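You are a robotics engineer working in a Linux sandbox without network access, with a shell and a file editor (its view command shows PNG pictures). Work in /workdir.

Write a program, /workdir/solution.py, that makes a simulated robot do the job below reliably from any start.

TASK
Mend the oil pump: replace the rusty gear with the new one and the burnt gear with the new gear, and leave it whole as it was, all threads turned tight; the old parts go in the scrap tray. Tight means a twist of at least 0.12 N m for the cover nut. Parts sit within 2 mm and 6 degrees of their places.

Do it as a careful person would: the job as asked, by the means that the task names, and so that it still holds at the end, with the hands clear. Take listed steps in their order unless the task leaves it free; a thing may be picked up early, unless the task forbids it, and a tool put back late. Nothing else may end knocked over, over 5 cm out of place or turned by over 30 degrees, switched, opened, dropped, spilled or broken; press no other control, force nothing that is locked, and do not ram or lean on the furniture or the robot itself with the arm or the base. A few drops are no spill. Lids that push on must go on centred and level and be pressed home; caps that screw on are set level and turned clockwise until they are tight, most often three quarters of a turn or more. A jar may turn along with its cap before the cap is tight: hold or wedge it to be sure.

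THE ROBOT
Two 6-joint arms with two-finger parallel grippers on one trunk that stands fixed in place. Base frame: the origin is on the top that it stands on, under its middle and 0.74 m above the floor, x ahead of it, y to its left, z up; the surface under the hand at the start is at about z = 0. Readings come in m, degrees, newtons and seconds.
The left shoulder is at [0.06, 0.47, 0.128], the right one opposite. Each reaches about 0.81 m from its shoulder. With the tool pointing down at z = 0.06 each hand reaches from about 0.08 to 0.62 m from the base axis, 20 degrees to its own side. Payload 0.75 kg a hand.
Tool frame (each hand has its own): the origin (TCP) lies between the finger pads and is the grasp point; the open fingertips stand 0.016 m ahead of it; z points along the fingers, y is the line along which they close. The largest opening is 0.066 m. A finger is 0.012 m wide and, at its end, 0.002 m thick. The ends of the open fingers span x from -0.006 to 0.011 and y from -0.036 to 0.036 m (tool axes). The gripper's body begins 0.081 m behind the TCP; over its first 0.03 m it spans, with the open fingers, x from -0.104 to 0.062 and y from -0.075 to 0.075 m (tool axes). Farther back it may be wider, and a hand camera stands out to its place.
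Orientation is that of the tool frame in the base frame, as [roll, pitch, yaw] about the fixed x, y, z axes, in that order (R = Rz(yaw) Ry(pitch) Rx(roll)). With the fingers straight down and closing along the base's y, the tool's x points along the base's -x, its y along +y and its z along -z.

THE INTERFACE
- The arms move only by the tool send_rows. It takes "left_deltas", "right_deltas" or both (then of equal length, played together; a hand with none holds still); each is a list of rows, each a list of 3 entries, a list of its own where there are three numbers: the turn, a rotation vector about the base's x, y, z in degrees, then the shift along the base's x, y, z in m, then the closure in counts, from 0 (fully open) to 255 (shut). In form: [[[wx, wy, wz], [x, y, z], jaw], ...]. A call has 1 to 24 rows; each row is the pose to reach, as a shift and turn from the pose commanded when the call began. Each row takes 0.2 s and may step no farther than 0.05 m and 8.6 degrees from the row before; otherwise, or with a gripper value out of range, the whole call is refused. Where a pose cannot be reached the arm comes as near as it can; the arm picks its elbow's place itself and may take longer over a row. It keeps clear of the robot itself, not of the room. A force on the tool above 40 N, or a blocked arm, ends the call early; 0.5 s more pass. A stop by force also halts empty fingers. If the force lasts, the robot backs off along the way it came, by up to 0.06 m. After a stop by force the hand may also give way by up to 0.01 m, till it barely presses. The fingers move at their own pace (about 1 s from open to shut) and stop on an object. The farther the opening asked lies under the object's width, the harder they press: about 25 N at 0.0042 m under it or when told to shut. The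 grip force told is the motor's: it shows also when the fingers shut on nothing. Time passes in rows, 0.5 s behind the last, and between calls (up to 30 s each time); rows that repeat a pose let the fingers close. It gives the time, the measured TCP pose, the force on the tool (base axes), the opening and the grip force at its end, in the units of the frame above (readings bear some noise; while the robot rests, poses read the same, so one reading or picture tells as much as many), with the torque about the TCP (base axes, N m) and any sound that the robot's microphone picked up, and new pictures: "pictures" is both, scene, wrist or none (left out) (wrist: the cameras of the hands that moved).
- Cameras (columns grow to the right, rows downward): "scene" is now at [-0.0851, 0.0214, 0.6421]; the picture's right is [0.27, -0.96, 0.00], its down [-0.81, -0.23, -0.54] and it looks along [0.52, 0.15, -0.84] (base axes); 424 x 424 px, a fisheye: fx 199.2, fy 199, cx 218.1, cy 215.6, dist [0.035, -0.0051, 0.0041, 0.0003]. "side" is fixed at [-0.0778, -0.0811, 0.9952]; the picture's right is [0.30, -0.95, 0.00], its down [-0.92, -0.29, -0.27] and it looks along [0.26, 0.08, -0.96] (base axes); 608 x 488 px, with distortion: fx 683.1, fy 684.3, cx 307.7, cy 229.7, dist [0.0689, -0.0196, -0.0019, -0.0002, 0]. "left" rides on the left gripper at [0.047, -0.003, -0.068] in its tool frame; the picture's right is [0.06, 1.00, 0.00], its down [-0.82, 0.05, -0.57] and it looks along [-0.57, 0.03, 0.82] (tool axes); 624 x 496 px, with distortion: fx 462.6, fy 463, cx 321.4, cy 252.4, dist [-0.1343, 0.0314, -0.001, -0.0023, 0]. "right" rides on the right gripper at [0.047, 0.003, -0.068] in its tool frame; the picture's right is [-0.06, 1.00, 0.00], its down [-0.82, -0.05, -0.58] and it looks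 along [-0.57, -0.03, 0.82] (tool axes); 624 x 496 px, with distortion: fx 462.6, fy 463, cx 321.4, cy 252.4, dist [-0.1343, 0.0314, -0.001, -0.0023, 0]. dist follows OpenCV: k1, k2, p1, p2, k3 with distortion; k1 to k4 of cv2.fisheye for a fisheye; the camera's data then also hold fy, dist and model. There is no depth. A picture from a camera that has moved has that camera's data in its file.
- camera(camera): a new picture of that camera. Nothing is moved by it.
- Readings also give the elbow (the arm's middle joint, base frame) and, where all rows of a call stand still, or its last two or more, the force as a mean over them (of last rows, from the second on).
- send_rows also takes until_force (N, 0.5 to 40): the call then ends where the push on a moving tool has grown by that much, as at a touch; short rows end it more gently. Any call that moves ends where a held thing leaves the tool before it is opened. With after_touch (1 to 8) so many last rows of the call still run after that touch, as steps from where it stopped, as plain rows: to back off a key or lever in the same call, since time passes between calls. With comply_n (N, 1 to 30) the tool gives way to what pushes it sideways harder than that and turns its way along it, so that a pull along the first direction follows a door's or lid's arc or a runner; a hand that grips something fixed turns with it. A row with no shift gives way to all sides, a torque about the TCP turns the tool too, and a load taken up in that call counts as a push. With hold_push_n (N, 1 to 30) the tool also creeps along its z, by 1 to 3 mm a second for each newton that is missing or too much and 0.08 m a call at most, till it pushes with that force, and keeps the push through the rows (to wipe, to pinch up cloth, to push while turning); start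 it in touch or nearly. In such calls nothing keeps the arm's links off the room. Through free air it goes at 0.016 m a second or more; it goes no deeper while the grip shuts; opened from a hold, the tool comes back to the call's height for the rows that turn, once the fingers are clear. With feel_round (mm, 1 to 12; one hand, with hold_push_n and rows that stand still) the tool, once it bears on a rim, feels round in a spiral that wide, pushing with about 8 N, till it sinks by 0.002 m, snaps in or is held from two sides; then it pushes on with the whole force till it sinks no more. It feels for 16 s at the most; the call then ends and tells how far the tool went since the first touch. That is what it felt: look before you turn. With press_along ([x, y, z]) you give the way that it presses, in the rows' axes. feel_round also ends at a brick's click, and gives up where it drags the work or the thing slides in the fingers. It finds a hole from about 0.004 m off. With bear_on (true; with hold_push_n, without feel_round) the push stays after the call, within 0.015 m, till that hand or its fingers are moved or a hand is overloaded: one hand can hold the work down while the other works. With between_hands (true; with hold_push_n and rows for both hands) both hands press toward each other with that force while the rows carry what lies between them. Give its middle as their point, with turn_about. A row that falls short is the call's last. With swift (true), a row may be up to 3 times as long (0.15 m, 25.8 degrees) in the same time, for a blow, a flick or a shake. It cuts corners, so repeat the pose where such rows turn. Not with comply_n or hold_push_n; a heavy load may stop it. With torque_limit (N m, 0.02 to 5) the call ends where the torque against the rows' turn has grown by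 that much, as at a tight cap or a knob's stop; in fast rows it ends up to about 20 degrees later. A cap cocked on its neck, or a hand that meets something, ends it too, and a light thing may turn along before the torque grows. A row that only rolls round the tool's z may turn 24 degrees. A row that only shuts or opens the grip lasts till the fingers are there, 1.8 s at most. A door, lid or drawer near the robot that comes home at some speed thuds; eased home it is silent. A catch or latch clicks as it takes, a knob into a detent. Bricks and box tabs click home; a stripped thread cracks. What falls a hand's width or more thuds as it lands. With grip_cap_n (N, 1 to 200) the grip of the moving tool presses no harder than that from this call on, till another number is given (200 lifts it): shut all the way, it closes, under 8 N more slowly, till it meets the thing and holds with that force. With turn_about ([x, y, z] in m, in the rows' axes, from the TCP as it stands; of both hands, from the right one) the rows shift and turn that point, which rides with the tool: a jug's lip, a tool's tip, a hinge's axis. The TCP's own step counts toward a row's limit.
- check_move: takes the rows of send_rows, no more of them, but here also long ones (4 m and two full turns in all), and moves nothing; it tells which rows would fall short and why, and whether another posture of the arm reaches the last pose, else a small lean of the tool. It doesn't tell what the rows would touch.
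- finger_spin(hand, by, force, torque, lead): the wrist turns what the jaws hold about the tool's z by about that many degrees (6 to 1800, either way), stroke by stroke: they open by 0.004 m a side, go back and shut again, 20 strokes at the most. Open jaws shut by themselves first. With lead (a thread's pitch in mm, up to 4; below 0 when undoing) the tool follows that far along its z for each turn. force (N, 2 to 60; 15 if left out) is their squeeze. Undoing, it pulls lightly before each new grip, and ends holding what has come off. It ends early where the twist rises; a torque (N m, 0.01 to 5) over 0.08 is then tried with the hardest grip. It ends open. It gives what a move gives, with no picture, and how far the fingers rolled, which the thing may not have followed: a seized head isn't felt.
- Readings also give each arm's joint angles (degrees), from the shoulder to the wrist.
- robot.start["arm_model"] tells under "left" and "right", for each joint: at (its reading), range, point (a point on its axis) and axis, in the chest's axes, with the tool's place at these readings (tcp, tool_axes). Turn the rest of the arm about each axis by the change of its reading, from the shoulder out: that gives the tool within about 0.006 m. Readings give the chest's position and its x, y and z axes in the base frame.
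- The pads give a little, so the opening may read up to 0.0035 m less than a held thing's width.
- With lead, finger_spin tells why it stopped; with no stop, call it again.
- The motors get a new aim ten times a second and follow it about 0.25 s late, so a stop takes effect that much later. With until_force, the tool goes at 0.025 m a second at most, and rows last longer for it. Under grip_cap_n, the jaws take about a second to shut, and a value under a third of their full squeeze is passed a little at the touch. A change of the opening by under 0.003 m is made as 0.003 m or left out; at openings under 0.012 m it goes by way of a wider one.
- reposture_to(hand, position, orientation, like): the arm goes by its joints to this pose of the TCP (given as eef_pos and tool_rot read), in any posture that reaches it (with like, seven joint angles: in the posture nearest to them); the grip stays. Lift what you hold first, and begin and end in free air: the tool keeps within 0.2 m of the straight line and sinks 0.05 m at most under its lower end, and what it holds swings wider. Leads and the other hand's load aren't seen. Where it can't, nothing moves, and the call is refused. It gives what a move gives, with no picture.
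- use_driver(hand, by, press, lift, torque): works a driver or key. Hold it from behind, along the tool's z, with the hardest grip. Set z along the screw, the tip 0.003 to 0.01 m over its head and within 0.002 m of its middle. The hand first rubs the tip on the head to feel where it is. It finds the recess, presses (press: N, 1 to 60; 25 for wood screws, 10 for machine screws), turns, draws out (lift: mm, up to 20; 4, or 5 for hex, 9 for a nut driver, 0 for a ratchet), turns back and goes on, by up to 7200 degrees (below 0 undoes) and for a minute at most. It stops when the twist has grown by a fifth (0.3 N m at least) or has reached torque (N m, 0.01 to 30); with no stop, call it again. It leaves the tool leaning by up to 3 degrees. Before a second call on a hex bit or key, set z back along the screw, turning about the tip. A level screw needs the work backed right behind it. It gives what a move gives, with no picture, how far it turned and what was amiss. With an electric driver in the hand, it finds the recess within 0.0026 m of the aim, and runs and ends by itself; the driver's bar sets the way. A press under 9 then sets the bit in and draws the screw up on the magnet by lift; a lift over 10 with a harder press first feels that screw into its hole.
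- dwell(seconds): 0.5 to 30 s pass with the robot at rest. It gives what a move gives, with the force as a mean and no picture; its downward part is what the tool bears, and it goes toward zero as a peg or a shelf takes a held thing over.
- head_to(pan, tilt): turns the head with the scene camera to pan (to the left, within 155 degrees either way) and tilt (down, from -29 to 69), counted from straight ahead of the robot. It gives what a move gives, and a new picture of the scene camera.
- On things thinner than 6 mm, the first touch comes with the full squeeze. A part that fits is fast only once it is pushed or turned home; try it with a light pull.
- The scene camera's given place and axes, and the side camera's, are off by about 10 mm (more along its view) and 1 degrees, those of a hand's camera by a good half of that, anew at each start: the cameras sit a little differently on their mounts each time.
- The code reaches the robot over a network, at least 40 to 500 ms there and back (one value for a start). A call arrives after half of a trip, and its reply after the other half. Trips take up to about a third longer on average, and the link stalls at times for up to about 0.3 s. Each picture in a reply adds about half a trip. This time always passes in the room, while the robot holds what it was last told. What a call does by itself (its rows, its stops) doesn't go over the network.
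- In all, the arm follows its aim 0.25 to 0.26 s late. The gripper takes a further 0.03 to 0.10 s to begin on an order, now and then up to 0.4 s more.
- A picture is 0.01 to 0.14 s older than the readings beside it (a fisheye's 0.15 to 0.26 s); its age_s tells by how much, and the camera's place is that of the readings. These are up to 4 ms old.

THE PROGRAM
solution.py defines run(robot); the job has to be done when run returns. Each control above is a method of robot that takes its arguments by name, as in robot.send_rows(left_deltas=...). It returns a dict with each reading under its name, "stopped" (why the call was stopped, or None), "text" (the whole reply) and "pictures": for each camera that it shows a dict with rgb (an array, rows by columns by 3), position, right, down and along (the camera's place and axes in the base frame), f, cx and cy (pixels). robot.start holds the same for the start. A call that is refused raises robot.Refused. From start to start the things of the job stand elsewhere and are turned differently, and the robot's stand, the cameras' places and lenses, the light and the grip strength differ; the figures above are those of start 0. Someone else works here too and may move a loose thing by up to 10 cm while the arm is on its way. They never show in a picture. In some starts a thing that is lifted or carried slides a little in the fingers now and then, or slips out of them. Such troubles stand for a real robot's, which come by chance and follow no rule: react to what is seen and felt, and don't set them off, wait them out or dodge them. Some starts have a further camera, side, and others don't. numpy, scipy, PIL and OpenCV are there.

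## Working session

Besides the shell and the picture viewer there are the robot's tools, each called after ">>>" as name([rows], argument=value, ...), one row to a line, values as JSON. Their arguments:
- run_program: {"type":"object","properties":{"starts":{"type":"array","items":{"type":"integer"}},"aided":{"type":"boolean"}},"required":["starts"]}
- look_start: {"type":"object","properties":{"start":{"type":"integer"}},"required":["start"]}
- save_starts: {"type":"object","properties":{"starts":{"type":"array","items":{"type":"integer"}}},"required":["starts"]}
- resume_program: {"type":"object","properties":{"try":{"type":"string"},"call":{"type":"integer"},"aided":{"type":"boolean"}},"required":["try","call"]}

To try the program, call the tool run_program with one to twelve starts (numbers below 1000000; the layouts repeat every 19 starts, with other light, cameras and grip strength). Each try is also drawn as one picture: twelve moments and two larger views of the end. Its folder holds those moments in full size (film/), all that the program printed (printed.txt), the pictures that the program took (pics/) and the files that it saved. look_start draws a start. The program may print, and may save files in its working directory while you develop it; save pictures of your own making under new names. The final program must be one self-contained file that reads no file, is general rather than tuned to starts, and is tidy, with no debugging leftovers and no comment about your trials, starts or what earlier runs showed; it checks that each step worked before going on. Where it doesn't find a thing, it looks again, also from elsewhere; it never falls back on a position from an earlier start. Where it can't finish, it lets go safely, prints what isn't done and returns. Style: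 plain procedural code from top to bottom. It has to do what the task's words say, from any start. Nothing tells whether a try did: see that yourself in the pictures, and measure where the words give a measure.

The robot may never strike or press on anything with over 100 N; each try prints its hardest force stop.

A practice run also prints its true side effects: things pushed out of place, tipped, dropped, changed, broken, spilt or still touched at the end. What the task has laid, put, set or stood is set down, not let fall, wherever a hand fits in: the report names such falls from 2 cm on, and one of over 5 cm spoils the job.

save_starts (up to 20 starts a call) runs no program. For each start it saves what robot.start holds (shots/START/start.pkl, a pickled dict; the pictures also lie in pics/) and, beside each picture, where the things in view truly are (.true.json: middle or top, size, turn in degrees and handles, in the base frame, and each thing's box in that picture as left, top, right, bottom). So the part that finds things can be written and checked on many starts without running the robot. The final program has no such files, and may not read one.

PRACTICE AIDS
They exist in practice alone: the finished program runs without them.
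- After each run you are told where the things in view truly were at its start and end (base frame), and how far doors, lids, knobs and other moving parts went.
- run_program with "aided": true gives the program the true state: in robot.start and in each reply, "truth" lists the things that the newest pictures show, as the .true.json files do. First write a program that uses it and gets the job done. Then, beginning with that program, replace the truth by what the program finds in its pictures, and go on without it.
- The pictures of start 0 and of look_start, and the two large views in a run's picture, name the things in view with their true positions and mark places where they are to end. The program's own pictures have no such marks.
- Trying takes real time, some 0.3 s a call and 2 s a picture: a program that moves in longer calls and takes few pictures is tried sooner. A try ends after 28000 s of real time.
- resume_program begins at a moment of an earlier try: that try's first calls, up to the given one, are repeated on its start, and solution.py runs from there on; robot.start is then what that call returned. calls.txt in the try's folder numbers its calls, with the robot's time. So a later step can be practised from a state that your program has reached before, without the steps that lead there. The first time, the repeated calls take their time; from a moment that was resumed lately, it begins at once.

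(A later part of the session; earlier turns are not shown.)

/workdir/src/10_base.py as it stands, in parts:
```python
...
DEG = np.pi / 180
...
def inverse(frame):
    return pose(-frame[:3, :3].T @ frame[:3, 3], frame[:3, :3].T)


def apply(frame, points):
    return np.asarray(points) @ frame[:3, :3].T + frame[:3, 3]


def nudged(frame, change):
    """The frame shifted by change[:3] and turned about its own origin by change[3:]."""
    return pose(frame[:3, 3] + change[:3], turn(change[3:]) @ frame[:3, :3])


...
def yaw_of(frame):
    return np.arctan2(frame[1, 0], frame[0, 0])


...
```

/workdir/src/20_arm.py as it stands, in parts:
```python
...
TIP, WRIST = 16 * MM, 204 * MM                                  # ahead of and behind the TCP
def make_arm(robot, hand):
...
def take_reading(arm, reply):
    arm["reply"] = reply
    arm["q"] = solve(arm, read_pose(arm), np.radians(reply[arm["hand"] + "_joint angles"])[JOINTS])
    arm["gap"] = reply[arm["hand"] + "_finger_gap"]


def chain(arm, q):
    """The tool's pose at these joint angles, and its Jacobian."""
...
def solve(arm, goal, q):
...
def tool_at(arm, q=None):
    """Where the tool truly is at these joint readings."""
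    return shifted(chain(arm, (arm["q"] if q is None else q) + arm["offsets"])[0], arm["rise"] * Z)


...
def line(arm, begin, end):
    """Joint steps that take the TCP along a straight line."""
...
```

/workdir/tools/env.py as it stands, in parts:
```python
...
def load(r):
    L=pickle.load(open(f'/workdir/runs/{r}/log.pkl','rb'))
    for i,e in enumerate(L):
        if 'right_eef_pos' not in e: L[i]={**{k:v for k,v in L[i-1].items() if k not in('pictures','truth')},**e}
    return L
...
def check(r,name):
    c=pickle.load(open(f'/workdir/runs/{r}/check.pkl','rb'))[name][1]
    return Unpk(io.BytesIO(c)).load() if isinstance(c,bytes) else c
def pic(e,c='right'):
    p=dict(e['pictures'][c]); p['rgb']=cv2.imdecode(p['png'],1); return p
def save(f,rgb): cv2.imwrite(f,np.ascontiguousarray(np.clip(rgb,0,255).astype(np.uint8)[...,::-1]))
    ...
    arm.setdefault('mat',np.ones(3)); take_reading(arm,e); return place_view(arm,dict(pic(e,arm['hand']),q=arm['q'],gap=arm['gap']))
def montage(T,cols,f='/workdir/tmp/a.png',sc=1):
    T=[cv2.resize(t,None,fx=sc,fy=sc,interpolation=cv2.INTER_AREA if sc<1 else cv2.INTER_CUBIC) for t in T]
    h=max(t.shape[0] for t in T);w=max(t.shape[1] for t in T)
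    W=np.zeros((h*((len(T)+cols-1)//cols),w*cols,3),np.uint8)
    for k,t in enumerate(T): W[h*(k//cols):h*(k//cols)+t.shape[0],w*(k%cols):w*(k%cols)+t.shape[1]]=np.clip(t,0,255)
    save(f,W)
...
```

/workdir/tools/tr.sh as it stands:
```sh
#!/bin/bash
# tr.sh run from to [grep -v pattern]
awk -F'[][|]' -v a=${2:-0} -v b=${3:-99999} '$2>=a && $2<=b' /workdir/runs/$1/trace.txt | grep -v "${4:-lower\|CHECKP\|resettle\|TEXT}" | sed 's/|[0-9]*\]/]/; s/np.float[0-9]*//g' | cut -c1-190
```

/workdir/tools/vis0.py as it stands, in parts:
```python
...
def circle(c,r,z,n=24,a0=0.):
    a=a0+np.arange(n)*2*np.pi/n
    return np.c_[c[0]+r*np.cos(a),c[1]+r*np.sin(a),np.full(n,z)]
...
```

>>> run_program(starts=[8,0], aided=true)

```text
start 8: the program ran to its end; ended at 1563 s after 937 calls; force stops 0; side effects: none; picture: runs/024_start8/film.png
truly, at the start (base frame, m): new gear middle [0.078, -0.342, 0.026], turned -149.0 degrees; new gear middle [0.16, -0.298, 0.026], turned 150.0 degrees; pump cover middle [0.186, -0.07, 0.061], turned -90.0 degrees; cover nut middle [0.15, -0.023, 0.063], turned -90.0 degrees; cover nut middle [0.15, -0.117, 0.063], turned -90.0 degrees; cover nut middle [0.222, -0.07, 0.063], turned -90.0 degrees; scrap tray top [0.198, 0.153, 0.004], turned -104.0 degrees; spanner middle [0.45, -0.47, 0.004], turned -30.0 degrees; gear rack middle [0.245, -0.29, 0.01], turned -90.0 degrees; leaflet middle [0.431, -0.17, 0.133], turned -97.0 degrees; scrap tray middle [0.198, 0.153, 0.014], turned -104.0 degrees
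truly, at the end (base frame, m): new gear middle [0.18, -0.088, 0.042], turned -144.0 degrees; new gear middle [0.18, -0.051, 0.042], turned -163.0 degrees; pump cover middle [0.187, -0.069, 0.061], turned -90.0 degrees; cover nut middle [0.15, -0.023, 0.063], turned -32.0 degrees; cover nut middle [0.15, -0.117, 0.063], turned 25.0 degrees; cover nut middle [0.222, -0.07, 0.063], turned -155.0 degrees; rusty gear middle [0.206, 0.197, 0.027], turned -112.0 degrees; burnt gear middle [0.188, 0.126, 0.027], turned -37.0 degrees; scrap tray top [0.198, 0.153, 0.004], turned -104.0 degrees; gear rack middle [0.245, -0.29, 0.01], turned -90.0 degrees; spanner middle [0.45, -0.47, 0.004], turned -30.0 degrees; leaflet middle [0.431, -0.17, 0.133], turned -97.0 degrees; scrap tray middle [0.198, 0.153, 0.014], turned -104.0 degrees
[934|934] DONE ok

start 0: the program ran to its end; ended at 1937 s after 1562 calls; force stops 0; side effects: none; picture: runs/024_start0/film.png
truly, at the start (base frame, m): new gear middle [0.151, -0.031, 0.026], turned 170.0 degrees; new gear middle [0.433, -0.229, 0.02], turned 92.0 degrees; pump cover middle [0.286, -0.02, 0.061], turned -90.0 degrees; cover nut middle [0.25, 0.027, 0.063], turned -90.0 degrees; cover nut middle [0.25, -0.067, 0.063], turned -90.0 degrees; cover nut middle [0.322, -0.02, 0.063], turned -90.0 degrees; scrap tray top [0.248, 0.192, 0.004], turned -53.0 degrees; leaflet middle [0.513, 0.06, 0.133], turned -95.0 degrees; gear rack middle [0.344, -0.24, 0.01], turned -90.0 degrees; scrap tray middle [0.248, 0.192, 0.014], turned -53.0 degrees; spanner middle [0.55, -0.42, 0.004], turned -30.0 degrees
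truly, at the end (base frame, m): new gear middle [0.28, -0.038, 0.042], turned 143.0 degrees; new gear middle [0.28, -0.002, 0.042], turned 89.0 degrees; pump cover middle [0.286, -0.02, 0.061], turned -90.0 degrees; cover nut middle [0.25, 0.027, 0.063], turned 106.0 degrees; cover nut middle [0.25, -0.067, 0.063], turned -32.0 degrees; cover nut middle [0.322, -0.02, 0.063], turned -94.0 degrees; rusty gear middle [0.242, 0.26, 0.027], turned -144.0 degrees; burnt gear middle [0.269, 0.175, 0.027], turned -79.0 degrees; scrap tray top [0.248, 0.192, 0.004], turned -53.0 degrees; gear rack middle [0.344, -0.24, 0.01], turned -90.0 degrees; scrap tray middle [0.248, 0.192, 0.014], turned -53.0 degrees; spanner middle [0.55, -0.42, 0.004], turned -30.0 degrees
Trouble: the new gear 1 does not go in.
[634|634] TROUBLE the new gear 1 does not go in None
Trouble: the new gear 1 does not go in.
[708|708] TROUBLE the new gear 1 does not go in None
Trouble: the new gear 2 does not go home.
[943|943] TROUBLE the new gear 2 does not go home None
Trouble: the cover does not go in.
[1073|1073] TROUBLE the cover does not go in None
[1188|1188] TEXT halted ght joints allow a turn about the tool's z of: [100.0, -240.0] chest position: [-0.0002, 0.0001, 0.128] chest axes: [[1.0, 0.0, 0.0], [0.0, 1.0, 0.0], [0.0, 0.0, 1.0]] head pan, tilt: [-5.0, 49.9] stopped in row 1 (right hand): the held thing left the tool; the commanded pose is now the measured one
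Trouble: the nut 1 slipped out of the fingers.
[1189|1189] TROUBLE the nut 1 slipped out of the fingers None
[1559|1559] DONE ok
```

```bash
cd /workdir; tools/tr.sh 024_start0 400 1260 "lower\|CHECKP\|resettle\|TEXT\|pull\|twist\|strokes\|AUDIT held\|tray \|standing" | cut -c1-170
```

```text
[408] gripped cover tip [276.05 -19.23 60.11] yaw 91.0 tilt 0.1 gap 21.8 24.700 F [-0.2, -0.1, -0.4] Mz 0.000 None
[423] hold cover 0.884 38 [-0.09 0.04 0.29 0.04 -0.24 -0.13] 21.800
[432] set down cover [ 120. -186. 0.] tilt 0.000 lean -0.038 height -0.826
[434] === STEP 5 tell the old gears apart t 594.500
[441] seat [0.08 0.07] [-17.86 17.8 ] [[0.699999988079071, -0.2800000011920929], [0.7200000286102295, -0.30000001192092896]]
[441] seat [0.07 0.03] [-0.53 -1.24] [[0.3400000035762787, 0.14000000059604645], [0.3499999940395355, 0.15000000596046448]]
[454] gripped rusty gear tip [275.29 -0.69 53.1 ] yaw 123.7 tilt 0.4 gap 11.1 25.000 F [0.8, 3.9, -0.5] Mz -0.010 None
[467] LAG [-0.04 0.44 1.26 0.28 -1.98 -0.33] [-3.1, -12.5, -3.8]
[469] LAG [-0.14 0.48 1.58 0.43 -0.63 -0.5 ] [0.4, 1.1, 1.0]
[482] === STEP 7 fit the new gear 1 t 646.300
[488] seat [0.01 0.02] [-10.52 11.9 ] [[0.36000001430511475, -0.07000000029802322], [0.36000001430511475, -0.05999999865889549]]
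[488] seat [0.04 0.02] [ 0.52 -0.24] [[0.3400000035762787, 0.12999999523162842], [0.3499999940395355, 0.15000000596046448]]
[488] mesh -0.270
[494] lying [ 4. 126.5 18. ] -0.000 0.788 [(4098, 128), (3954, 39), (3819, 39)]
[502] lying [ 3. 126.5 18. ] -0.000 0.828 [(8780, 128), (8225, 39), (7854, 39)]
[502] AUDIT located new gear 1 at [ 429.33 -227.4 19.95] err [2.4 1.4 0.1] tilt 127/128
[507] hover outline new gear 1 0.798
[519] gripped new gear 1 tip [ 408.2 -228.59 29.32] yaw -177.3 tilt 0.3 gap 11.1 25.300 F [-0.6, 0.5, -0.3] Mz 0.050 None
[531] set down new gear 1 [ 240. -213. 0.] tilt 90.000 lean -36.375 height -2.147
[540] lying [320. 84. 18.] -0.000 0.834 [(4225, 90), (3490, 90), (3471, 128)]
[547] lying [322. 90.75 18. ] -0.000 0.844 [(8349, 90), (6793, 90), (6570, 128)]
[547] AUDIT located new gear 1 at [ 246.15 -218.63 20.44] err [ 2.4 -0.7 0.6] tilt 91/87
[551] hover outline new gear 1 0.463
[558] gripped new gear 1 tip [ 255.25 -226.89 19.93] yaw 142.0 tilt 50.0 gap 11.1 25.100 F [-2.3, 0.2, 0.2] Mz -0.080 None
[571] set down new gear 1 [ 240. -213. 0.] tilt 0.000 lean -40.715 height -0.332
[579] LAG [ 0.54 0.26 -0.49 -0.19 -0.28 1.01] [-2.8, -5.3, -0.9]
[580] AUDIT located new gear 1 at [ 244.38 -213.48 25.38] err [2.1 0.1 0.6] tilt 0/0
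[584] hover new gear 1 0.993 149 [ 0.13 -0.04 0.01 -0. 0. -0.01]
[595] gripped new gear 1 tip [ 246.44 -211.25 36.29] yaw 60.0 tilt 0.1 gap 11.1 25.700 F [1.4, 2.3, 0.0] Mz 0.000 None
[597] hold new gear 1 1.000 81 [ 0.33 0.12 0.22 -0.2 0.59 0.48] 11.100
[597] held well? [ 0.28 -0.04 0.11] 0.779
[601] LAG [-0.17 0.16 1.76 0.04 -0.86 0.23] [-0.1, 1.5, 0.6]
[602] hold new gear 1 0.543 44 [ 0.12 0.04 -0.23 -0.02 0.02 0.05] 11.100
[602] hold new gear 1 0.549 45 [ 0.15 0.09 -0.42 -0.06 -0.09 -0.05] 11.100
[631] inserted new gear 1 19.945
[634] TROUBLE the new gear 1 does not go in None
[643] hold new gear 1 0.976 80 [ 0.24 -0.14 -0.05 0.24 0.34 1.11] 11.100
[652] set down new gear 1 [ 240. -213. 0.] tilt 0.000 lean 0.746 height -0.435
[661] AUDIT located new gear 1 at [ 242.57 -212.15 24.67] err [ 0.9 -0.2 1.3] tilt 0/0
[664] LAG [-0.58 0.54 0.71 0.24 -0.31 -1.12] [0.1, 0.9, 2.4]
[665] hover new gear 1 1.000 152 [-0.11 -0.22 0.55 -0. 0. 0.02]
[677] gripped new gear 1 tip [ 243.39 -210.41 36. ] yaw 60.7 tilt 0.1 gap 11.1 25.100 F [0.8, 1.0, 0.0] Mz -0.010 None
[679] hold new gear 1 0.963 77 [ 0.25 0.23 -0.15 -0.36 0.49 0.15] 11.100
[679] held well? [-0.47 -0.05 -0.36] 0.530
[682] LAG [ 0.62 1.06 -0.79 -0.87 0.11 1.09] [-4.7, -8.7, -4.4]
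[683] LAG [ 0.24 0.23 1.71 -0.69 -0.91 -0.02] [1.0, 1.4, 1.1]
[684] hold new gear 1 0.291 23 [ 0.14 -0.33 0.09 0.58 0.33 0.37] 11.100
[684] hold new gear 1 0.291 23 [ 0.15 -0.37 0.2 0.64 0.42 0.42] 11.100
[705] inserted new gear 1 15.041
[708] TROUBLE the new gear 1 does not go in None
[717] hold new gear 1 0.975 78 [-0.32 -0.03 0.03 0.07 -0.47 0.05] 11.100
[726] set down new gear 1 [ 240. -213. 0.] tilt 0.000 lean 0.452 height -1.016
[735] AUDIT located new gear 1 at [ 241.79 -213. 24.99] err [ 1.7 -0.4 1. ] tilt 0/0
[739] hover new gear 1 0.980 147 [-0.07 -0. 0.19 -0.01 -0.01 -0. ]
[749] gripped new gear 1 tip [ 243.59 -211.27 36.08] yaw 51.4 tilt 0.3 gap 11.1 25.000 F [0.2, 0.4, -0.5] Mz -0.020 None
[751] hold new gear 1 0.977 84 [ 0.24 -0.11 0.07 0.17 -0.09 -0.29] 11.100
[751] held well? [ 0.31 0.03 -0.04] 0.102
[754] LAG [ 0.15 1.19 -1.71 0.31 1.06 0.01] [-4.0, -9.0, -4.3]
[755] LAG [-0.05 0.19 1.82 0.22 -0.94 0.4 ] [0.7, 0.8, 0.6]
[756] hold new gear 1 0.482 41 [ 0.2 0.06 -0.16 -0.06 0.2 -0.15] 11.100
[756] hold new gear 1 0.506 43 [-0.04 0.08 0.47 -0.08 0.36 -0.14] 11.100
[784] inserted new gear 1 11.214
[793] face new gear 1 1.415
[796] LAG [ 0.31 -1.23 1.58 -0.36 -1.04 0.45] [5.1, 9.7, 1.8]
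[801] seat [0.09 0.08] [16.99 17.18] [[0.3400000035762787, -0.05000000074505806], [0.3499999940395355, -0.05999999865889549]]
[801] seat [0.06 0. ] [-0.47 -2.25] [[0.3400000035762787, 0.14000000059604645], [0.3499999940395355, 0.15000000596046448]]
[814] gripped burnt gear tip [276.69 -34.73 53.14] yaw 75.0 tilt 0.1 gap 11.1 25.300 F [0.4, 1.3, -0.4] Mz 0.000 None
[842] LAG [-0.21 0.48 -1.12 0.37 1.16 -0.26] [1.1, 3.4, -1.1]
[844] === STEP 9 fit the new gear 2 t 1057.300
[846] LAG [ 0.07 0.41 1.26 -0.06 -0.5 0.52] [-1.2, -0.6, 1.6]
[850] seat [0.09 0.07] [17.22 17.4 ] [[0.3400000035762787, -0.05000000074505806], [0.3499999940395355, -0.05999999865889549]]
[850] seat [0.01 0.01] [-11.57 -15.58] [[0.36000001430511475, -0.05999999865889549], [0.3700000047683716, -0.07000000029802322]]
[850] mesh 1.468
[856] AUDIT located new gear 2 at [147.42 -30.7 27.32] err [-0.2 -0.8 -1.3] tilt 0/0
[860] hover new gear 2 1.000 152 [-0.37 0.24 0.24 0.02 0.01 0.07]
[875] gripped new gear 2 tip [146.6 -26.77 39.13] yaw 81.2 tilt 0.4 gap 11.1 25.300 F [0.6, 4.1, 1.0] Mz -0.010 None
[876] LAG [ 0.06 -0.78 -1.34 -0.09 0.67 0.04] [1.0, 0.6, -4.8]
[877] hold new gear 2 0.944 84 [ 0.44 -0.44 0. 0.57 0.27 -0.03] 11.100
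[877] held well? [1.27 0. 0.55] 0.933
[881] hold new gear 2 0.236 21 [ 0.29 0.28 -0.06 -0.13 0.23 -0.41] 11.100
[881] hold new gear 2 0.236 21 [ 0.14 0.2 -0.05 -0.06 0.07 -0.23] 11.100
[912] inserted new gear 2 0.358
[916] face new gear 2 5.296
[932] gripped new gear 2 tip [276.77 -34.93 56.74] yaw 70.3 tilt 0.2 gap 11.1 24.700 F [2.3, 6.2, 1.6] Mz -0.020 None
[943] TROUBLE the new gear 2 does not go home None
[948] hold new gear 2 0.904 75 [-1.05 0.07 3.69 -0.17 -1.95 -0.31] 11.100
[957] set down new gear 2 [ 240. -213. 0.] tilt 0.000 lean 0.168 height 1.539
[966] AUDIT located new gear 2 at [ 242.14 -211.17 24.21] err [ 1.3 -0.2 1.8] tilt 0/0
[970] hover new gear 2 0.980 149 [-0.44 -0.04 0.96 -0. -0.01 0.01]
[980] gripped new gear 2 tip [ 243.23 -210.05 36.49] yaw 51.3 tilt 0.1 gap 11.1 25.000 F [0.0, 0.9, -0.4] Mz 0.030 None
[982] hold new gear 2 0.976 83 [ 0.33 -0.02 -0.13 0.05 0.27 0.26] 11.100
[982] held well? [-0.51 0.02 0.19] 0.204
[984] LAG [ 0.11 -0.15 -1.56 0.07 0.63 -0.27] [0.1, 1.5, -4.6]
[986] hold new gear 2 0.238 20 [ 0.82 0.43 -0.33 -0.2 0.79 -0.74] 11.100
[986] hold new gear 2 0.247 21 [ 1.02 0.48 -1.13 -0.31 0.42 -0.85] 11.100
[987] LAG [-0.2 -1.13 1.46 0.01 -0.78 0.01] [3.1, 7.6, -0.3]
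[1019] inserted new gear 2 0.222
[1025] face new gear 2 -0.362
[1033] seat [0.08 0.06] [16.98 17. ] [[0.3400000035762787, -0.05000000074505806], [0.3499999940395355, -0.05999999865889549]]
[1033] seat [0.06 0.04] [-0.9 -1.68] [[0.3400000035762787, -0.05000000074505806], [0.3499999940395355, -0.07000000029802322]]
[1033] === STEP 10 fit the cover t 1248.300
[1039] AUDIT located cover at [ 129.67 -184.73 12.59] err [ 0.5 -1. 0.4] tilt 0/0
[1043] hover cover 0.924 73 [-0.86 0.07 -0.3 0.03 0. 0.11]
[1048] gripped cover tip [ 123.06 -184.47 9.99] yaw 80.3 tilt 0.3 gap 21.6 25.200 F [1.1, 2.0, 0.6] Mz 0.020 None
[1050] hold cover 0.872 34 [ 0.16 0.03 0.05 -0.3 -0.31 -0.06] 21.600
[1050] held well? [-0.55 -0.05 -0.76] 0.329
[1053] LAG [-0.4 0.97 -1.61 0.05 0.9 -0.47] [-3.7, -7.8, -3.5]
[1054] hold cover 0.872 34 [ 0.04 0.01 -0.02 0.12 -0.06 0.04] 21.600
[1070] inserted cover 16.861
[1073] TROUBLE the cover does not go in None
[1078] hold cover 0.872 34 [-0.03 -0.01 0.03 -0.13 0.06 -0.01] 21.600
[1087] set down cover [ 120. -186. 0.] tilt 0.000 lean -0.382 height -0.818
[1096] AUDIT located cover at [ 127.81 -184.56 12.51] err [ 0.4 -1.2 0.5] tilt 0/0
[1100] hover cover 0.914 74 [-0.83 0.08 -0.32 0.03 0.01 0.14]
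[1108] gripped cover tip [ 120.86 -183.94 11.67] yaw 79.9 tilt 0.1 gap 21.8 25.100 F [0.1, -1.0, 0.8] Mz 0.000 None
[1110] hold cover 0.881 37 [ 0.05 0.07 -0.18 -0.21 -0.6 -0. ] 21.800
[1110] held well? [-0.36 0.02 0.79] 0.765
[1114] hold cover 0.881 37 [ 0.05 0.01 -0.04 0.16 -0.08 0.04] 21.800
[1115] LAG [-0.39 -0.91 1.53 0.06 -0.85 -0.11] [3.1, 6.9, -1.3]
[1136] inserted cover -0.249
[1140] face cover 2.820
[1141] === STEP 11 fit and tighten the nut 1 t 1358.500
[1148] AUDIT located nut 1 at [ 264.1 -147.78 5.92] err [ 1.6 -0.3 1.1] tilt 0/0
[1152] hover nut 1 0.943 83 [ 0.08 0.06 -0.65 -0.01 -0.01 0.17]
[1155] gripped nut 1 tip [ 264.16 -147.21 4.1 ] yaw -20.3 tilt 0.2 gap 13.1 25.700 F [-0.1, 0.0, 0.0] Mz 0.000 None
[1157] hold nut 1 1.000 59 [ 0.02 -0.04 0.54 0.01 -0.26 0.14] 13.100
[1157] held well? [-0.12 -0.04 0.36] 0.495
[1161] hold nut 1 0.966 57 [-0.03 0. 0.07 -0.01 -0.21 0.09] 13.100
[1161] held well? [-0.11 -0.04 0.42] 0.701
[1185] hold nut 1 0.966 57 [-0.09 0.01 0.05 -0.19 -0.2 0.11] 13.100
[1185] on stud [-0.59 -0.02 1.99]
[1189] TROUBLE the nut 1 slipped out of the fingers None
[1193] LAG [ 0.16 -0.52 1.81 -1.33 -2.01 0.14] [0.6, 4.6, -2.1]
[1197] LAG [ 0.05 1.79 -0.01 0.61 0.37 0.02] [-0.5, 0.5, 3.0]
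[1198] AUDIT located nut 1 at [246.13 27.82 70.51] err [-0.6 -0.2 -0.5] tilt 1/0
[1201] LAG [ 0.11 -1.07 2.57 -0.83 -2.98 -0.08] [-3.6, -11.2, -2.1]
```

```bash
cd /workdir && tools/tr.sh 024_start0 600 634 "CHECKP" | cut -c1-150;  tools/tr.sh 024_start0 684 706 "CHECKP" | cut -c1-150; tools/tr.sh 024_start0 881 917 "CHECKP" | cut -c1-150; tools/tr.sh 024_start0 1054 1071 "CHECKP" | cut -c1-150; grep calibrated runs/024_start*/trace.txt
```

```text
[601] LAG [-0.17 0.16 1.76 0.04 -0.86 0.23] [-0.1, 1.5, 0.6]
[602] hold new gear 1 0.543 44 [ 0.12 0.04 -0.23 -0.02 0.02 0.05] 11.100
[602] hold new gear 1 0.549 45 [ 0.15 0.09 -0.42 -0.06 -0.09 -0.05] 11.100
[629] lower 17.426 [ -0.04 1.89 -19.94] [-3.2, -9.3, -3.7]
[630] lower 14.426 [ -0.1 2.05 -19.94] [-2.0, -4.7, 3.3]
[631] inserted new gear 1 19.945
[634] TROUBLE the new gear 1 does not go in None
[684] hold new gear 1 0.291 23 [ 0.14 -0.33 0.09 0.58 0.33 0.37] 11.100
[684] hold new gear 1 0.291 23 [ 0.15 -0.37 0.2 0.64 0.42 0.42] 11.100
[702] lower 16.439 [ 0.74 -0.83 -18.24] [0.9, 2.8, 0.6]
[703] lower 13.439 [ 0.7 -1.22 -17.83] [0.3, 1.4, 0.8]
[704] lower 10.439 [ 0.7 -1.41 -15.33] [-1.0, -0.5, -0.2]
[705] inserted new gear 1 15.041
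[881] hold new gear 2 0.236 21 [ 0.29 0.28 -0.06 -0.13 0.23 -0.41] 11.100
[881] hold new gear 2 0.236 21 [ 0.14 0.2 -0.05 -0.06 0.07 -0.23] 11.100
[904] lower 14.835 [ 1.31 -0.14 -16.14] [-2.0, -5.2, -2.1]
[905] lower 11.835 [ 0.58 -1.38 -14.64] [-0.4, -1.0, 1.3]
[906] lower 8.835 [ 0.54 -1.54 -11.52] [0.3, 0.0, 2.8]
[907] lower 5.835 [-0.22 -1.2 -9.93] [1.0, 1.8, 1.0]
[908] lower 2.835 [-0.3 -1.28 -5.44] [0.4, 1.0, 0.9]
[909] lower -0.165 [ 0. -1.16 -2.05] [0.2, 0.7, 1.6]
[910] lower -3.165 [ 0.01 -1.04 -0.36] [-0.6, -0.9, 8.3]
[911] lower -6.165 [ 0.01 -1.05 -0.35] [-1.0, -1.7, 11.8]
[912] inserted new gear 2 0.358
[914] lower 3.087 [ 0.34 -0.71 -6.28] [0.5, 2.7, -0.7]
[915] lower 0.087 [ 0.54 -2.03 -4.99] [0.6, 1.3, 1.8]
[916] face new gear 2 5.296
[1054] hold cover 0.872 34 [ 0.04 0.01 -0.02 0.12 -0.06 0.04] 21.600
[1054] AUDIT held cover at [279.19 -20.78 98.64] err [-0.1 -0.1 0.4] tilt 0/1
[1068] lower 15.553 [ 0.33 0.26 -18.16] [-1.0, -5.9, -1.6]
[1069] lower 12.553 [ -0. -0.72 -17.55] [0.3, 0.6, 0.5]
[1070] inserted cover 16.861
runs/024_start0/trace.txt:[65|65] calibrated [ 0. -0.05 0.54 0.79 -0.07 -0. ] -0.001 [ 49.3 0.31 -70.76] [ 0.28 -0.02] 0.709 1.112
runs/024_start8/trace.txt:[64|64] calibrated [ 0. -0.04 0.4 1.35 -2.57 -0.49] 0.001 [ 51.29 5.32 -71.98] [ 0.18 -0.07] 0.570 0.575
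```

```bash
cd /workdir && cat > tmp/q.py <<'EOF'
exec(open('tools/env.py').read())
L=load('024_start0'); job=check('024_start0','s7'); arm=job['arm']
P=inverse(job['pump'])
print(job['pump'][:3,3], yaw_of(job['pump'])/DEG)
for a,b in ((600,634),(684,708),(881,917),(1054,1073)):
  for i in range(a,b):
    e=L[i]
    T=e.get('truth')
    if T:
        take_reading(arm,e)
        for t in T:
            if ('new gear' in t['name'] or 'pump cover' in t['name']) and 'centre' in t:
                c=apply(P@job['fix'],t['centre'])
                if np.hypot(*c[:2])<.04: print(i,t['name'],c*1e3,t['yaw'],t['tilt'], 'tool',apply(P@tool_at(arm),TIP*Z)*1e3)
EOF
python3 tmp/q.py
```

```text
[ 0.28 -0.02  0.  ] 0.7090937179045362
600 new gear [ -2.  18. 113.] 126.0 0 tool [ -3.29  19.42 124.36]
601 new gear [ 1. 22. 87.] 126.0 1 tool [-0.6  23.79 98.36]
602 new gear [ 2. 22. 86.] 126.0 1 tool [-0.31 23.48 97.56]
603 new gear [ 1. 17. 65.] 126.0 0 tool [-1.52 19.2  76.38]
604 new gear [ 1. 18. 71.] 126.0 1 tool [-1.55 19.4  82.26]
605 new gear [ 0. 18. 72.] 126.0 1 tool [-2.3  19.84 83.07]
606 new gear [ 0. 18. 72.] 126.0 1 tool [-2.3  19.84 83.57]
607 new gear [ 0. 19. 73.] 126.0 1 tool [-1.64 21.12 83.97]
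608 new gear [ 2. 22. 71.] 126.0 2 tool [-0.18 24.12 82.75]
609 new gear [ 1. 21. 68.] 126.0 2 tool [-0.97 22.27 79.26]
610 new gear [ 1. 20. 66.] 126.0 1 tool [-1.32 21.79 77.77]
611 new gear [ 1. 19. 65.] 126.0 1 tool [-1.33 21.24 76.87]
612 new gear [ 1. 18. 65.] 126.0 1 tool [-1.56 20.38 76.47]
613 new gear [ 1. 20. 64.] 126.0 1 tool [-1.42 21.67 75.67]
614 new gear [ 1. 19. 64.] 126.0 1 tool [-1.56 20.71 75.28]
615 new gear [ 0. 18. 64.] 126.0 1 tool [-1.99 19.76 75.48]
616 new gear [ 0. 18. 66.] 126.0 1 tool [-1.67 19.69 77.07]
617 new gear [ 1. 20. 66.] 126.0 1 tool [-1.24 21.91 77.56]
618 new gear [ 0. 19. 66.] 126.0 1 tool [-2.33 20.85 77.87]
619 new gear [ 1. 20. 67.] 126.0 2 tool [-1.56 21.74 78.16]
620 new gear [ 0. 19. 67.] 126.0 1 tool [-2.24 20.45 78.47]
621 new gear [ 1. 20. 66.] 126.0 1 tool [-1.31 21.3  77.87]
622 new gear [ 1. 18. 66.] 125.0 1 tool [-1.42 20.28 77.66]
623 new gear [ 1. 20. 66.] 126.0 1 tool [-1.19 21.48 77.66]
624 new gear [ 1. 20. 65.] 126.0 1 tool [-1.51 21.49 76.37]
625 new gear [ 0. 20. 65.] 126.0 1 tool [-1.81 21.6  76.57]
626 new gear [ 1. 19. 65.] 126.0 1 tool [-1.48 20.44 76.16]
627 new gear [ 0. 16. 63.] 126.0 1 tool [-2.15 18.28 74.77]
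628 new gear [ 0. 16. 62.] 126.0 1 tool [-1.98 18.22 73.57]
629 new gear [ 0. 16. 62.] 125.0 0 tool [-2.03 18.33 73.08]
630 new gear [ 0. 16. 62.] 125.0 0 tool [-1.98 18.18 73.09]
631 new gear [ 0. 16. 62.] 125.0 0 tool [-1.88 17.98 73.09]
632 new gear [ 0. 13. 62.] 125.0 1 tool [-2.66 14.95 73.9 ]
633 new gear [-1. 13. 67.] 125.0 1 tool [-2.43 15.14 78.49]
684 new gear [ 1. 21. 85.] -19.0 0 tool [ 2.45 19.22 96.26]
685 new gear [ 0. 17. 67.] -18.0 0 tool [ 1.32 16.01 77.67]
686 new gear [ 0. 17. 69.] -18.0 0 tool [ 0.52 15.23 80.06]
687 new gear [ 0. 17. 73.] -18.0 1 tool [ 1.26 16.11 83.75]
688 new gear [ 0. 18. 73.] -18.0 1 tool [ 1.46 16.65 84.15]
689 new gear [ 1. 20. 67.] -18.0 1 tool [ 1.69 19.11 78.14]
690 new gear [ 0. 18. 67.] -18.0 1 tool [ 0.43 16.32 77.37]
691 new gear [ 0. 18. 67.] -18.0 1 tool [ 0.96 17.18 77.56]
692 new gear [ 0. 18. 67.] -19.0 1 tool [ 1.39 16.5  77.75]
693 new gear [ 0. 18. 68.] -19.0 1 tool [ 1.07 16.42 78.66]
694 new gear [ 1. 20. 68.] -19.0 1 tool [ 1.94 18.67 78.55]
695 new gear [ 2. 20. 66.] -19.0 1 tool [ 2.58 18.51 76.74]
696 new gear [ 1. 18. 66.] -18.0 1 tool [ 1.99 16.79 76.55]
697 new gear [ 0. 20. 65.] -18.0 1 tool [ 1.16 18.57 76.45]
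698 new gear [ 0. 21. 65.] -18.0 1 tool [ 0.72 19.11 75.95]
699 new gear [ 1. 19. 65.] -19.0 1 tool [ 1.66 17.43 75.96]
700 new gear [ 0. 18. 65.] -19.0 0 tool [ 1.21 16.9  76.07]
701 new gear [-1. 17. 61.] -19.0 0 tool [ 0.42 16.27 72.09]
702 new gear [ 0. 19. 60.] -18.0 0 tool [ 0.75 17.56 70.89]
703 new gear [ 0. 19. 60.] -19.0 0 tool [ 0.8  17.95 70.48]
704 new gear [ 0. 19. 57.] -19.0 0 tool [ 0.8  18.13 67.98]
705 new gear [-1. 19. 57.] -19.0 0 tool [ 0.44 17.2  67.69]
706 new gear [-1. 18. 58.] -19.0 0 tool [ 0.3  16.74 69.3 ]
707 new gear [-1. 17. 62.] -19.0 1 tool [ 0.07 15.81 72.9 ]
881 new gear [  0. -15.  87.] 145.0 1 tool [  2.23 -12.53  98.57]
881 new gear [ 0. 18. 42.] 89.0 0 tool [  2.23 -12.53  98.57]
882 new gear [  0. -15.  75.] 145.0 2 tool [  2.08 -12.58  86.68]
882 new gear [ 0. 18. 42.] 89.0 0 tool [  2.08 -12.58  86.68]
883 new gear [  1. -16.  75.] 144.0 2 tool [  3.24 -13.15  86.37]
883 new gear [ 0. 18. 42.] 89.0 0 tool [  3.24 -13.15  86.37]
884 new gear [  0. -17.  65.] 145.0 2 tool [  1.26 -13.89  76.8 ]
884 new gear [ 0. 18. 42.] 89.0 0 tool [  1.26 -13.89  76.8 ]
885 new gear [ -1. -18.  63.] 145.0 1 tool [  0.76 -15.54  74.71]
885 new gear [ 0. 18. 42.] 89.0 0 tool [  0.76 -15.54  74.71]
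886 new gear [ -1. -19.  64.] 145.0 1 tool [  0.74 -16.1   75.41]
886 new gear [ 0. 18. 42.] 89.0 0 tool [  0.74 -16.1   75.41]
887 new gear [  0. -18.  64.] 145.0 1 tool [  1.7  -14.9   75.71]
887 new gear [ 0. 18. 42.] 89.0 0 tool [  1.7  -14.9   75.71]
888 new gear [  0. -18.  64.] 145.0 1 tool [  1.7  -14.9   75.81]
888 new gear [ 0. 18. 42.] 89.0 0 tool [  1.7  -14.9   75.81]
889 new gear [  0. -18.  64.] 145.0 1 tool [  1.5  -15.24  75.9 ]
889 new gear [ 0. 18. 42.] 89.0 0 tool [  1.5  -15.24  75.9 ]
890 new gear [ -1. -19.  66.] 145.0 1 tool [  0.89 -16.12  77.8 ]
890 new gear [ 0. 18. 42.] 89.0 0 tool [  0.89 -16.12  77.8 ]
891 new gear [  0. -17.  67.] 145.0 2 tool [  2.01 -14.06  78.79]
891 new gear [ 0. 18. 42.] 89.0 0 tool [  2.01 -14.06  78.79]
892 new gear [  0. -17.  67.] 145.0 2 tool [  1.79 -14.18  78.89]
892 new gear [ 0. 18. 42.] 89.0 0 tool [  1.79 -14.18  78.89]
893 new gear [  1. -17.  66.] 145.0 1 tool [  2.07 -14.61  77.49]
893 new gear [ 0. 18. 42.] 89.0 0 tool [  2.07 -14.61  77.49]
894 new gear [  2. -15.  66.] 145.0 2 tool [  3.14 -12.47  77.29]
894 new gear [ 0. 18. 42.] 89.0 0 tool [  3.14 -12.47  77.29]
895 new gear [  3. -18.  65.] 144.0 2 tool [  4.01 -14.92  76.99]
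895 new gear [ 0. 18. 42.] 89.0 0 tool [  4.01 -14.92  76.99]
896 new gear [  1. -18.  65.] 145.0 1 tool [  2.81 -15.04  76.8 ]
896 new gear [ 0. 18. 42.] 89.0 0 tool [  2.81 -15.04  76.8 ]
897 new gear [  0. -17.  65.] 145.0 1 tool [  1.34 -14.45  76.8 ]
897 new gear [ 0. 18. 42.] 89.0 0 tool [  1.34 -14.45  76.8 ]
898 new gear [  1. -16.  65.] 145.0 2 tool [  2.4  -13.59  76.89]
898 new gear [ 0. 18. 42.] 89.0 0 tool [  2.4  -13.59  76.89]
899 new gear [  1. -16.  65.] 145.0 2 tool [  2.62 -13.37  76.79]
899 new gear [ 0. 18. 42.] 89.0 0 tool [  2.62 -13.37  76.79]
900 new gear [  0. -18.  65.] 145.0 1 tool [  1.39 -15.39  77.  ]
900 new gear [ 0. 18. 42.] 89.0 0 tool [  1.39 -15.39  77.  ]
901 new gear [  1. -17.  66.] 145.0 1 tool [  2.36 -14.33  77.3 ]
901 new gear [ 0. 18. 42.] 89.0 0 tool [  2.36 -14.33  77.3 ]
902 new gear [  0. -17.  66.] 145.0 1 tool [  1.52 -14.19  77.7 ]
902 new gear [ 0. 18. 42.] 89.0 0 tool [  1.52 -14.19  77.7 ]
903 new gear [ -1. -18.  60.] 145.0 1 tool [  0.79 -14.81  71.43]
903 new gear [ 0. 18. 42.] 89.0 0 tool [  0.79 -14.81  71.43]
904 new gear [ -1. -18.  58.] 145.0 1 tool [  0.85 -14.86  69.74]
904 new gear [ 0. 18. 42.] 89.0 0 tool [  0.85 -14.86  69.74]
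905 new gear [  0. -17.  57.] 145.0 1 tool [  1.6  -13.63  68.24]
905 new gear [ 0. 18. 42.] 89.0 0 tool [  1.6  -13.63  68.24]
906 new gear [  0. -17.  54.] 145.0 0 tool [  1.64 -13.46  65.11]
906 new gear [ 0. 18. 42.] 89.0 0 tool [  1.64 -13.46  65.11]
907 new gear [  1. -17.  52.] 145.0 1 tool [  2.4  -13.82  63.52]
907 new gear [ 0. 18. 42.] 89.0 0 tool [  2.4  -13.82  63.52]
908 new gear [  1. -17.  48.] 145.0 1 tool [  2.48 -13.73  59.04]
908 new gear [ 0. 18. 42.] 89.0 0 tool [  2.48 -13.73  59.04]
909 new gear [  1. -18.  44.] 145.0 1 tool [  2.17 -13.86  55.65]
909 new gear [ 0. 18. 42.] 89.0 0 tool [  2.17 -13.86  55.65]
910 new gear [  1. -18.  42.] 145.0 1 tool [  2.17 -13.97  53.95]
910 new gear [ 0. 18. 42.] 89.0 0 tool [  2.17 -13.97  53.95]
911 new gear [  1. -18.  42.] 145.0 1 tool [  2.17 -13.97  53.95]
911 new gear [ 0. 18. 42.] 89.0 0 tool [  2.17 -13.97  53.95]
912 new gear [  0. -18.  42.] 145.0 1 tool [  2.15 -14.39  53.95]
912 new gear [ 0. 18. 42.] 89.0 0 tool [  2.15 -14.39  53.95]
913 new gear [  0. -18.  42.] 145.0 0 tool [  1.61 -14.72  54.46]
913 new gear [ 0. 18. 42.] 89.0 0 tool [  1.61 -14.72  54.46]
914 new gear [  0. -18.  42.] 145.0 0 tool [  1.83 -14.3   54.65]
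914 new gear [ 0. 18. 42.] 89.0 0 tool [  1.83 -14.3   54.65]
915 new gear [  0. -18.  42.] 145.0 0 tool [  1.65 -12.97  53.36]
915 new gear [ 0. 18. 42.] 89.0 0 tool [  1.65 -12.97  53.36]
916 new gear [  0. -18.  42.] 145.0 0 tool [  1.09 -14.03  53.67]
916 new gear [ 0. 18. 42.] 89.0 0 tool [  1.09 -14.03  53.67]
1054 new gear [  0. -18.  42.] 143.0 0 tool [-2.96 -2.4  96.36]
1054 new gear [ 0. 18. 42.] 89.0 0 tool [-2.96 -2.4  96.36]
1054 pump cover [ 3. -2. 99.] -90.0 1 tool [-2.96 -2.4  96.36]
1055 new gear [  0. -18.  42.] 143.0 0 tool [ 0.99  4.83 94.81]
1055 new gear [ 0. 18. 42.] 89.0 0 tool [ 0.99  4.83 94.81]
1055 pump cover [ 7.  6. 98.] -90.0 2 tool [ 0.99  4.83 94.81]
1056 new gear [  0. -18.  42.] 143.0 0 tool [ 0.32  1.32 90.94]
1056 new gear [ 0. 18. 42.] 89.0 0 tool [ 0.32  1.32 90.94]
1056 pump cover [ 7.  2. 94.] -90.0 1 tool [ 0.32  1.32 90.94]
1057 new gear [  0. -18.  42.] 143.0 0 tool [ 1.32  2.13 82.75]
1057 new gear [ 0. 18. 42.] 89.0 0 tool [ 1.32  2.13 82.75]
1057 pump cover [ 7.  3. 86.] -90.0 1 tool [ 1.32  2.13 82.75]
1058 new gear [  0. -18.  42.] 143.0 0 tool [ 0.83  0.22 81.86]
1058 new gear [ 0. 18. 42.] 89.0 0 tool [ 0.83  0.22 81.86]
1058 pump cover [ 7.  1. 85.] -90.0 1 tool [ 0.83  0.22 81.86]
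1059 new gear [  0. -18.  42.] 143.0 0 tool [ 0.6  -0.3  81.36]
1059 new gear [ 0. 18. 42.] 89.0 0 tool [ 0.6  -0.3  81.36]
1059 pump cover [ 7.  0. 84.] -90.0 0 tool [ 0.6  -0.3  81.36]
1060 new gear [  0. -18.  42.] 143.0 0 tool [ 0.26 -1.18 81.67]
1060 new gear [ 0. 18. 42.] 89.0 0 tool [ 0.26 -1.18 81.67]
1060 pump cover [ 6. -1. 84.] -90.0 0 tool [ 0.26 -1.18 81.67]
1061 new gear [  0. -18.  42.] 143.0 0 tool [-0.56 -2.02 79.67]
1061 new gear [ 0. 18. 42.] 89.0 0 tool [-0.56 -2.02 79.67]
1061 pump cover [ 6. -2. 83.] -90.0 0 tool [-0.56 -2.02 79.67]
1062 new gear [  0. -18.  42.] 143.0 0 tool [-0.61 -0.94 79.77]
1062 new gear [ 0. 18. 42.] 89.0 0 tool [-0.61 -0.94 79.77]
1062 pump cover [ 6.  0. 83.] -90.0 0 tool [-0.61 -0.94 79.77]
1063 new gear [  0. -18.  42.] 143.0 0 tool [-0.3  -0.28 80.37]
1063 new gear [ 0. 18. 42.] 89.0 0 tool [-0.3  -0.28 80.37]
1063 pump cover [ 6.  0. 83.] -90.0 1 tool [-0.3  -0.28 80.37]
1064 new gear [  0. -18.  42.] 143.0 0 tool [-0.29 -1.14 80.46]
1064 new gear [ 0. 18. 42.] 89.0 0 tool [-0.29 -1.14 80.46]
1064 pump cover [ 6. -1. 83.] -90.0 0 tool [-0.29 -1.14 80.46]
1065 new gear [  0. -18.  42.] 143.0 0 tool [ 0.09  0.43 82.35]
1065 new gear [ 0. 18. 42.] 89.0 0 tool [ 0.09  0.43 82.35]
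1065 pump cover [ 6.  1. 85.] -90.0 1 tool [ 0.09  0.43 82.35]
1066 new gear [  0. -18.  42.] 143.0 0 tool [ 0.05 -0.32 82.45]
1066 new gear [ 0. 18. 42.] 89.0 0 tool [ 0.05 -0.32 82.45]
1066 pump cover [ 6.  0. 85.] -90.0 1 tool [ 0.05 -0.32 82.45]
1067 new gear [  0. -18.  42.] 143.0 0 tool [-0.11 -0.23 76.77]
1067 new gear [ 0. 18. 42.] 89.0 0 tool [-0.11 -0.23 76.77]
1067 pump cover [ 6.  0. 80.] -90.0 0 tool [-0.11 -0.23 76.77]
1068 new gear [  0. -18.  42.] 143.0 0 tool [-0.34 -0.79 76.38]
1068 new gear [ 0. 18. 42.] 89.0 0 tool [-0.34 -0.79 76.38]
1068 pump cover [ 6.  0. 80.] -90.0 0 tool [-0.34 -0.79 76.38]
1069 new gear [  0. -18.  42.] 143.0 0 tool [-0.    0.19 75.77]
1069 new gear [ 0. 18. 42.] 89.0 0 tool [-0.    0.19 75.77]
1069 pump cover [ 6.  1. 79.] -90.0 0 tool [-0.    0.19 75.77]
1070 new gear [  0. -18.  42.] 143.0 0 tool [-0.15 -1.12 75.08]
1070 new gear [ 0. 18. 42.] 89.0 0 tool [-0.15 -1.12 75.08]
1070 pump cover [ 6. -1. 78.] -90.0 0 tool [-0.15 -1.12 75.08]
1071 new gear [  0. -19.  42.] 143.0 0 tool [-0.52 -2.41 77.49]
1071 new gear [ 0. 18. 42.] 89.0 0 tool [-0.52 -2.41 77.49]
1071 pump cover [ 6. -2. 80.] -90.0 0 tool [-0.52 -2.41 77.49]
1072 new gear [  0. -19.  42.] 143.0 0 tool [-0.52 -2.82 79.89]
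1072 new gear [ 0. 18. 42.] 89.0 0 tool [-0.52 -2.82 79.89]
1072 pump cover [ 6. -2. 83.] -90.0 1 tool [-0.52 -2.82 79.89]
```

```bash
cd /workdir && cat > tools/fric.py <<'EOF'
# fric.py RUN.. : per joint, half the difference of the lag after long moves up and down
exec(open('/workdir/tools/env.py').read())
class R: pass
def series(run):
    L=load(run); r=R(); r.start=dict(L[0],pictures={c:pic(L[0],c) for c in L[0]['pictures']})
    arm=make_arm(r,'right'); aim=arm['aim']; out=[]
    for i,e in enumerate(L[1:],1):
        if e['tag']!='send_rows' or 'right_deltas' not in e['args']: continue
        rows=e['args']['right_deltas']; q0=arm['q']; take_reading(arm,e)
        base=chain(arm,aim)[0]; prev=aim
        A=[]
        for row in rows[-2:]:
            A.append(solve(arm,nudged(base,np.r_[row[1],np.radians(row[0])]),arm['q']))
        aim=arm['q'] if e['stopped'] else A[-1]
        out.append(dict(i=i,q0=q0,q=arm['q'],aim=aim,prev=prev,n=len(rows),last=A[-1]-(A[0] if len(A)>1 else prev),F=np.array(e['right_ft_force']),gap=arm['gap']))
    return arm,out
if __name__=='__main__':
  for run in sys.argv[1:]:
    arm,S=series(run); res=[]; sd=[]
    for j in range(6):
        rows=[s for s in S if abs(s['q'][j]-s['q0'][j])>2*DEG and s['last'][j]*(s['q'][j]-s['q0'][j])>0 and abs(s['last'][j])>.5*DEG and abs(s['aim'][j]-s['q'][j])<4*DEG]
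        y=np.array([s['aim'][j]-s['q'][j] for s in rows])/DEG
        Xm=np.array([[np.sign(s['q'][j]-s['q0'][j]),1,np.sin(s['q'][1]),np.cos(s['q'][1]),np.sin(s['q'][1]+s['q'][2]),np.cos(s['q'][1]+s['q'][2])] for s in rows])
        c=np.linalg.lstsq(Xm,y,rcond=None)[0]; res.append(c[0]); sd.append(np.std(y-Xm@c))
    print(run,'drag',np.array(res),'sd',np.array(sd))
EOF
python3 tools/fric.py 024_start0 024_start8 020_start0 020_start6 020_start12 020_start8 019_start2 017_start14 $(ls runs | grep -E "^00[3-9]" | head -0)
```

```text
024_start0 drag [ 0.08  0.68  0.32  0.28 -0.11  0.33] sd [0.27 0.42 0.91 0.14 1.1  0.44]
024_start8 drag [0.23 0.66 0.57 0.17 0.39 0.67] sd [0.21 0.25 0.3  0.34 0.31 0.29]
020_start0 drag [0.13 0.78 0.58 0.29 0.32 0.45] sd [0.21 0.24 0.41 0.3  0.36 0.22]
020_start6 drag [0.15 0.64 0.48 0.05 0.32 0.73] sd [0.3  0.29 0.33 0.42 0.43 0.4 ]
020_start12 drag [0.14 0.59 0.53 0.4  0.31 0.26] sd [0.31 0.39 0.53 0.43 0.4  0.48]
020_start8 drag [0.25 0.63 0.53 0.22 0.33 0.7 ] sd [0.27 0.22 0.31 0.44 0.36 0.27]
019_start2 drag [0.18 0.64 0.46 0.25 0.31 0.63] sd [0.26 0.23 0.36 0.31 0.42 0.38]
017_start14 drag [ 0.24  0.57  0.48 -0.02  0.14  0.36] sd [0.22 0.2  0.19 0.08 0.23 0.28]
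```

```bash
cd /workdir && cat > tmp/q.py <<'EOF'
import sys; sys.argv=['x']
exec(open('tools/fric.py').read().split("if __name__")[0])
arm,S=series('024_start0')
W=np.full((720,1600,3),255,np.uint8)
for j in range(6):
    y0=60+120*j; cv2.line(W,(0,y0),(1600,y0),(0,0,0)); 
    for d in(-1,1): cv2.line(W,(0,y0+20*d),(1600,y0+20*d),(200,200,200))
    for s in S:
        tr=s['q'][j]-s['q0'][j]; col=(255,0,0) if tr>.3*DEG else (0,0,255) if tr<-.3*DEG else (0,180,0)
        cv2.circle(W,(s['i'],int(y0-20*np.clip((s['aim'][j]-s['q'][j])/DEG,-2.9,2.9))),1,col,-1)
for x in range(0,1600,100): cv2.putText(W,str(x),(x,715),0,.4,(0,0,0))
save('tmp/a.png',W)
EOF
python3 tmp/q.py
```

```text
(no output)
```

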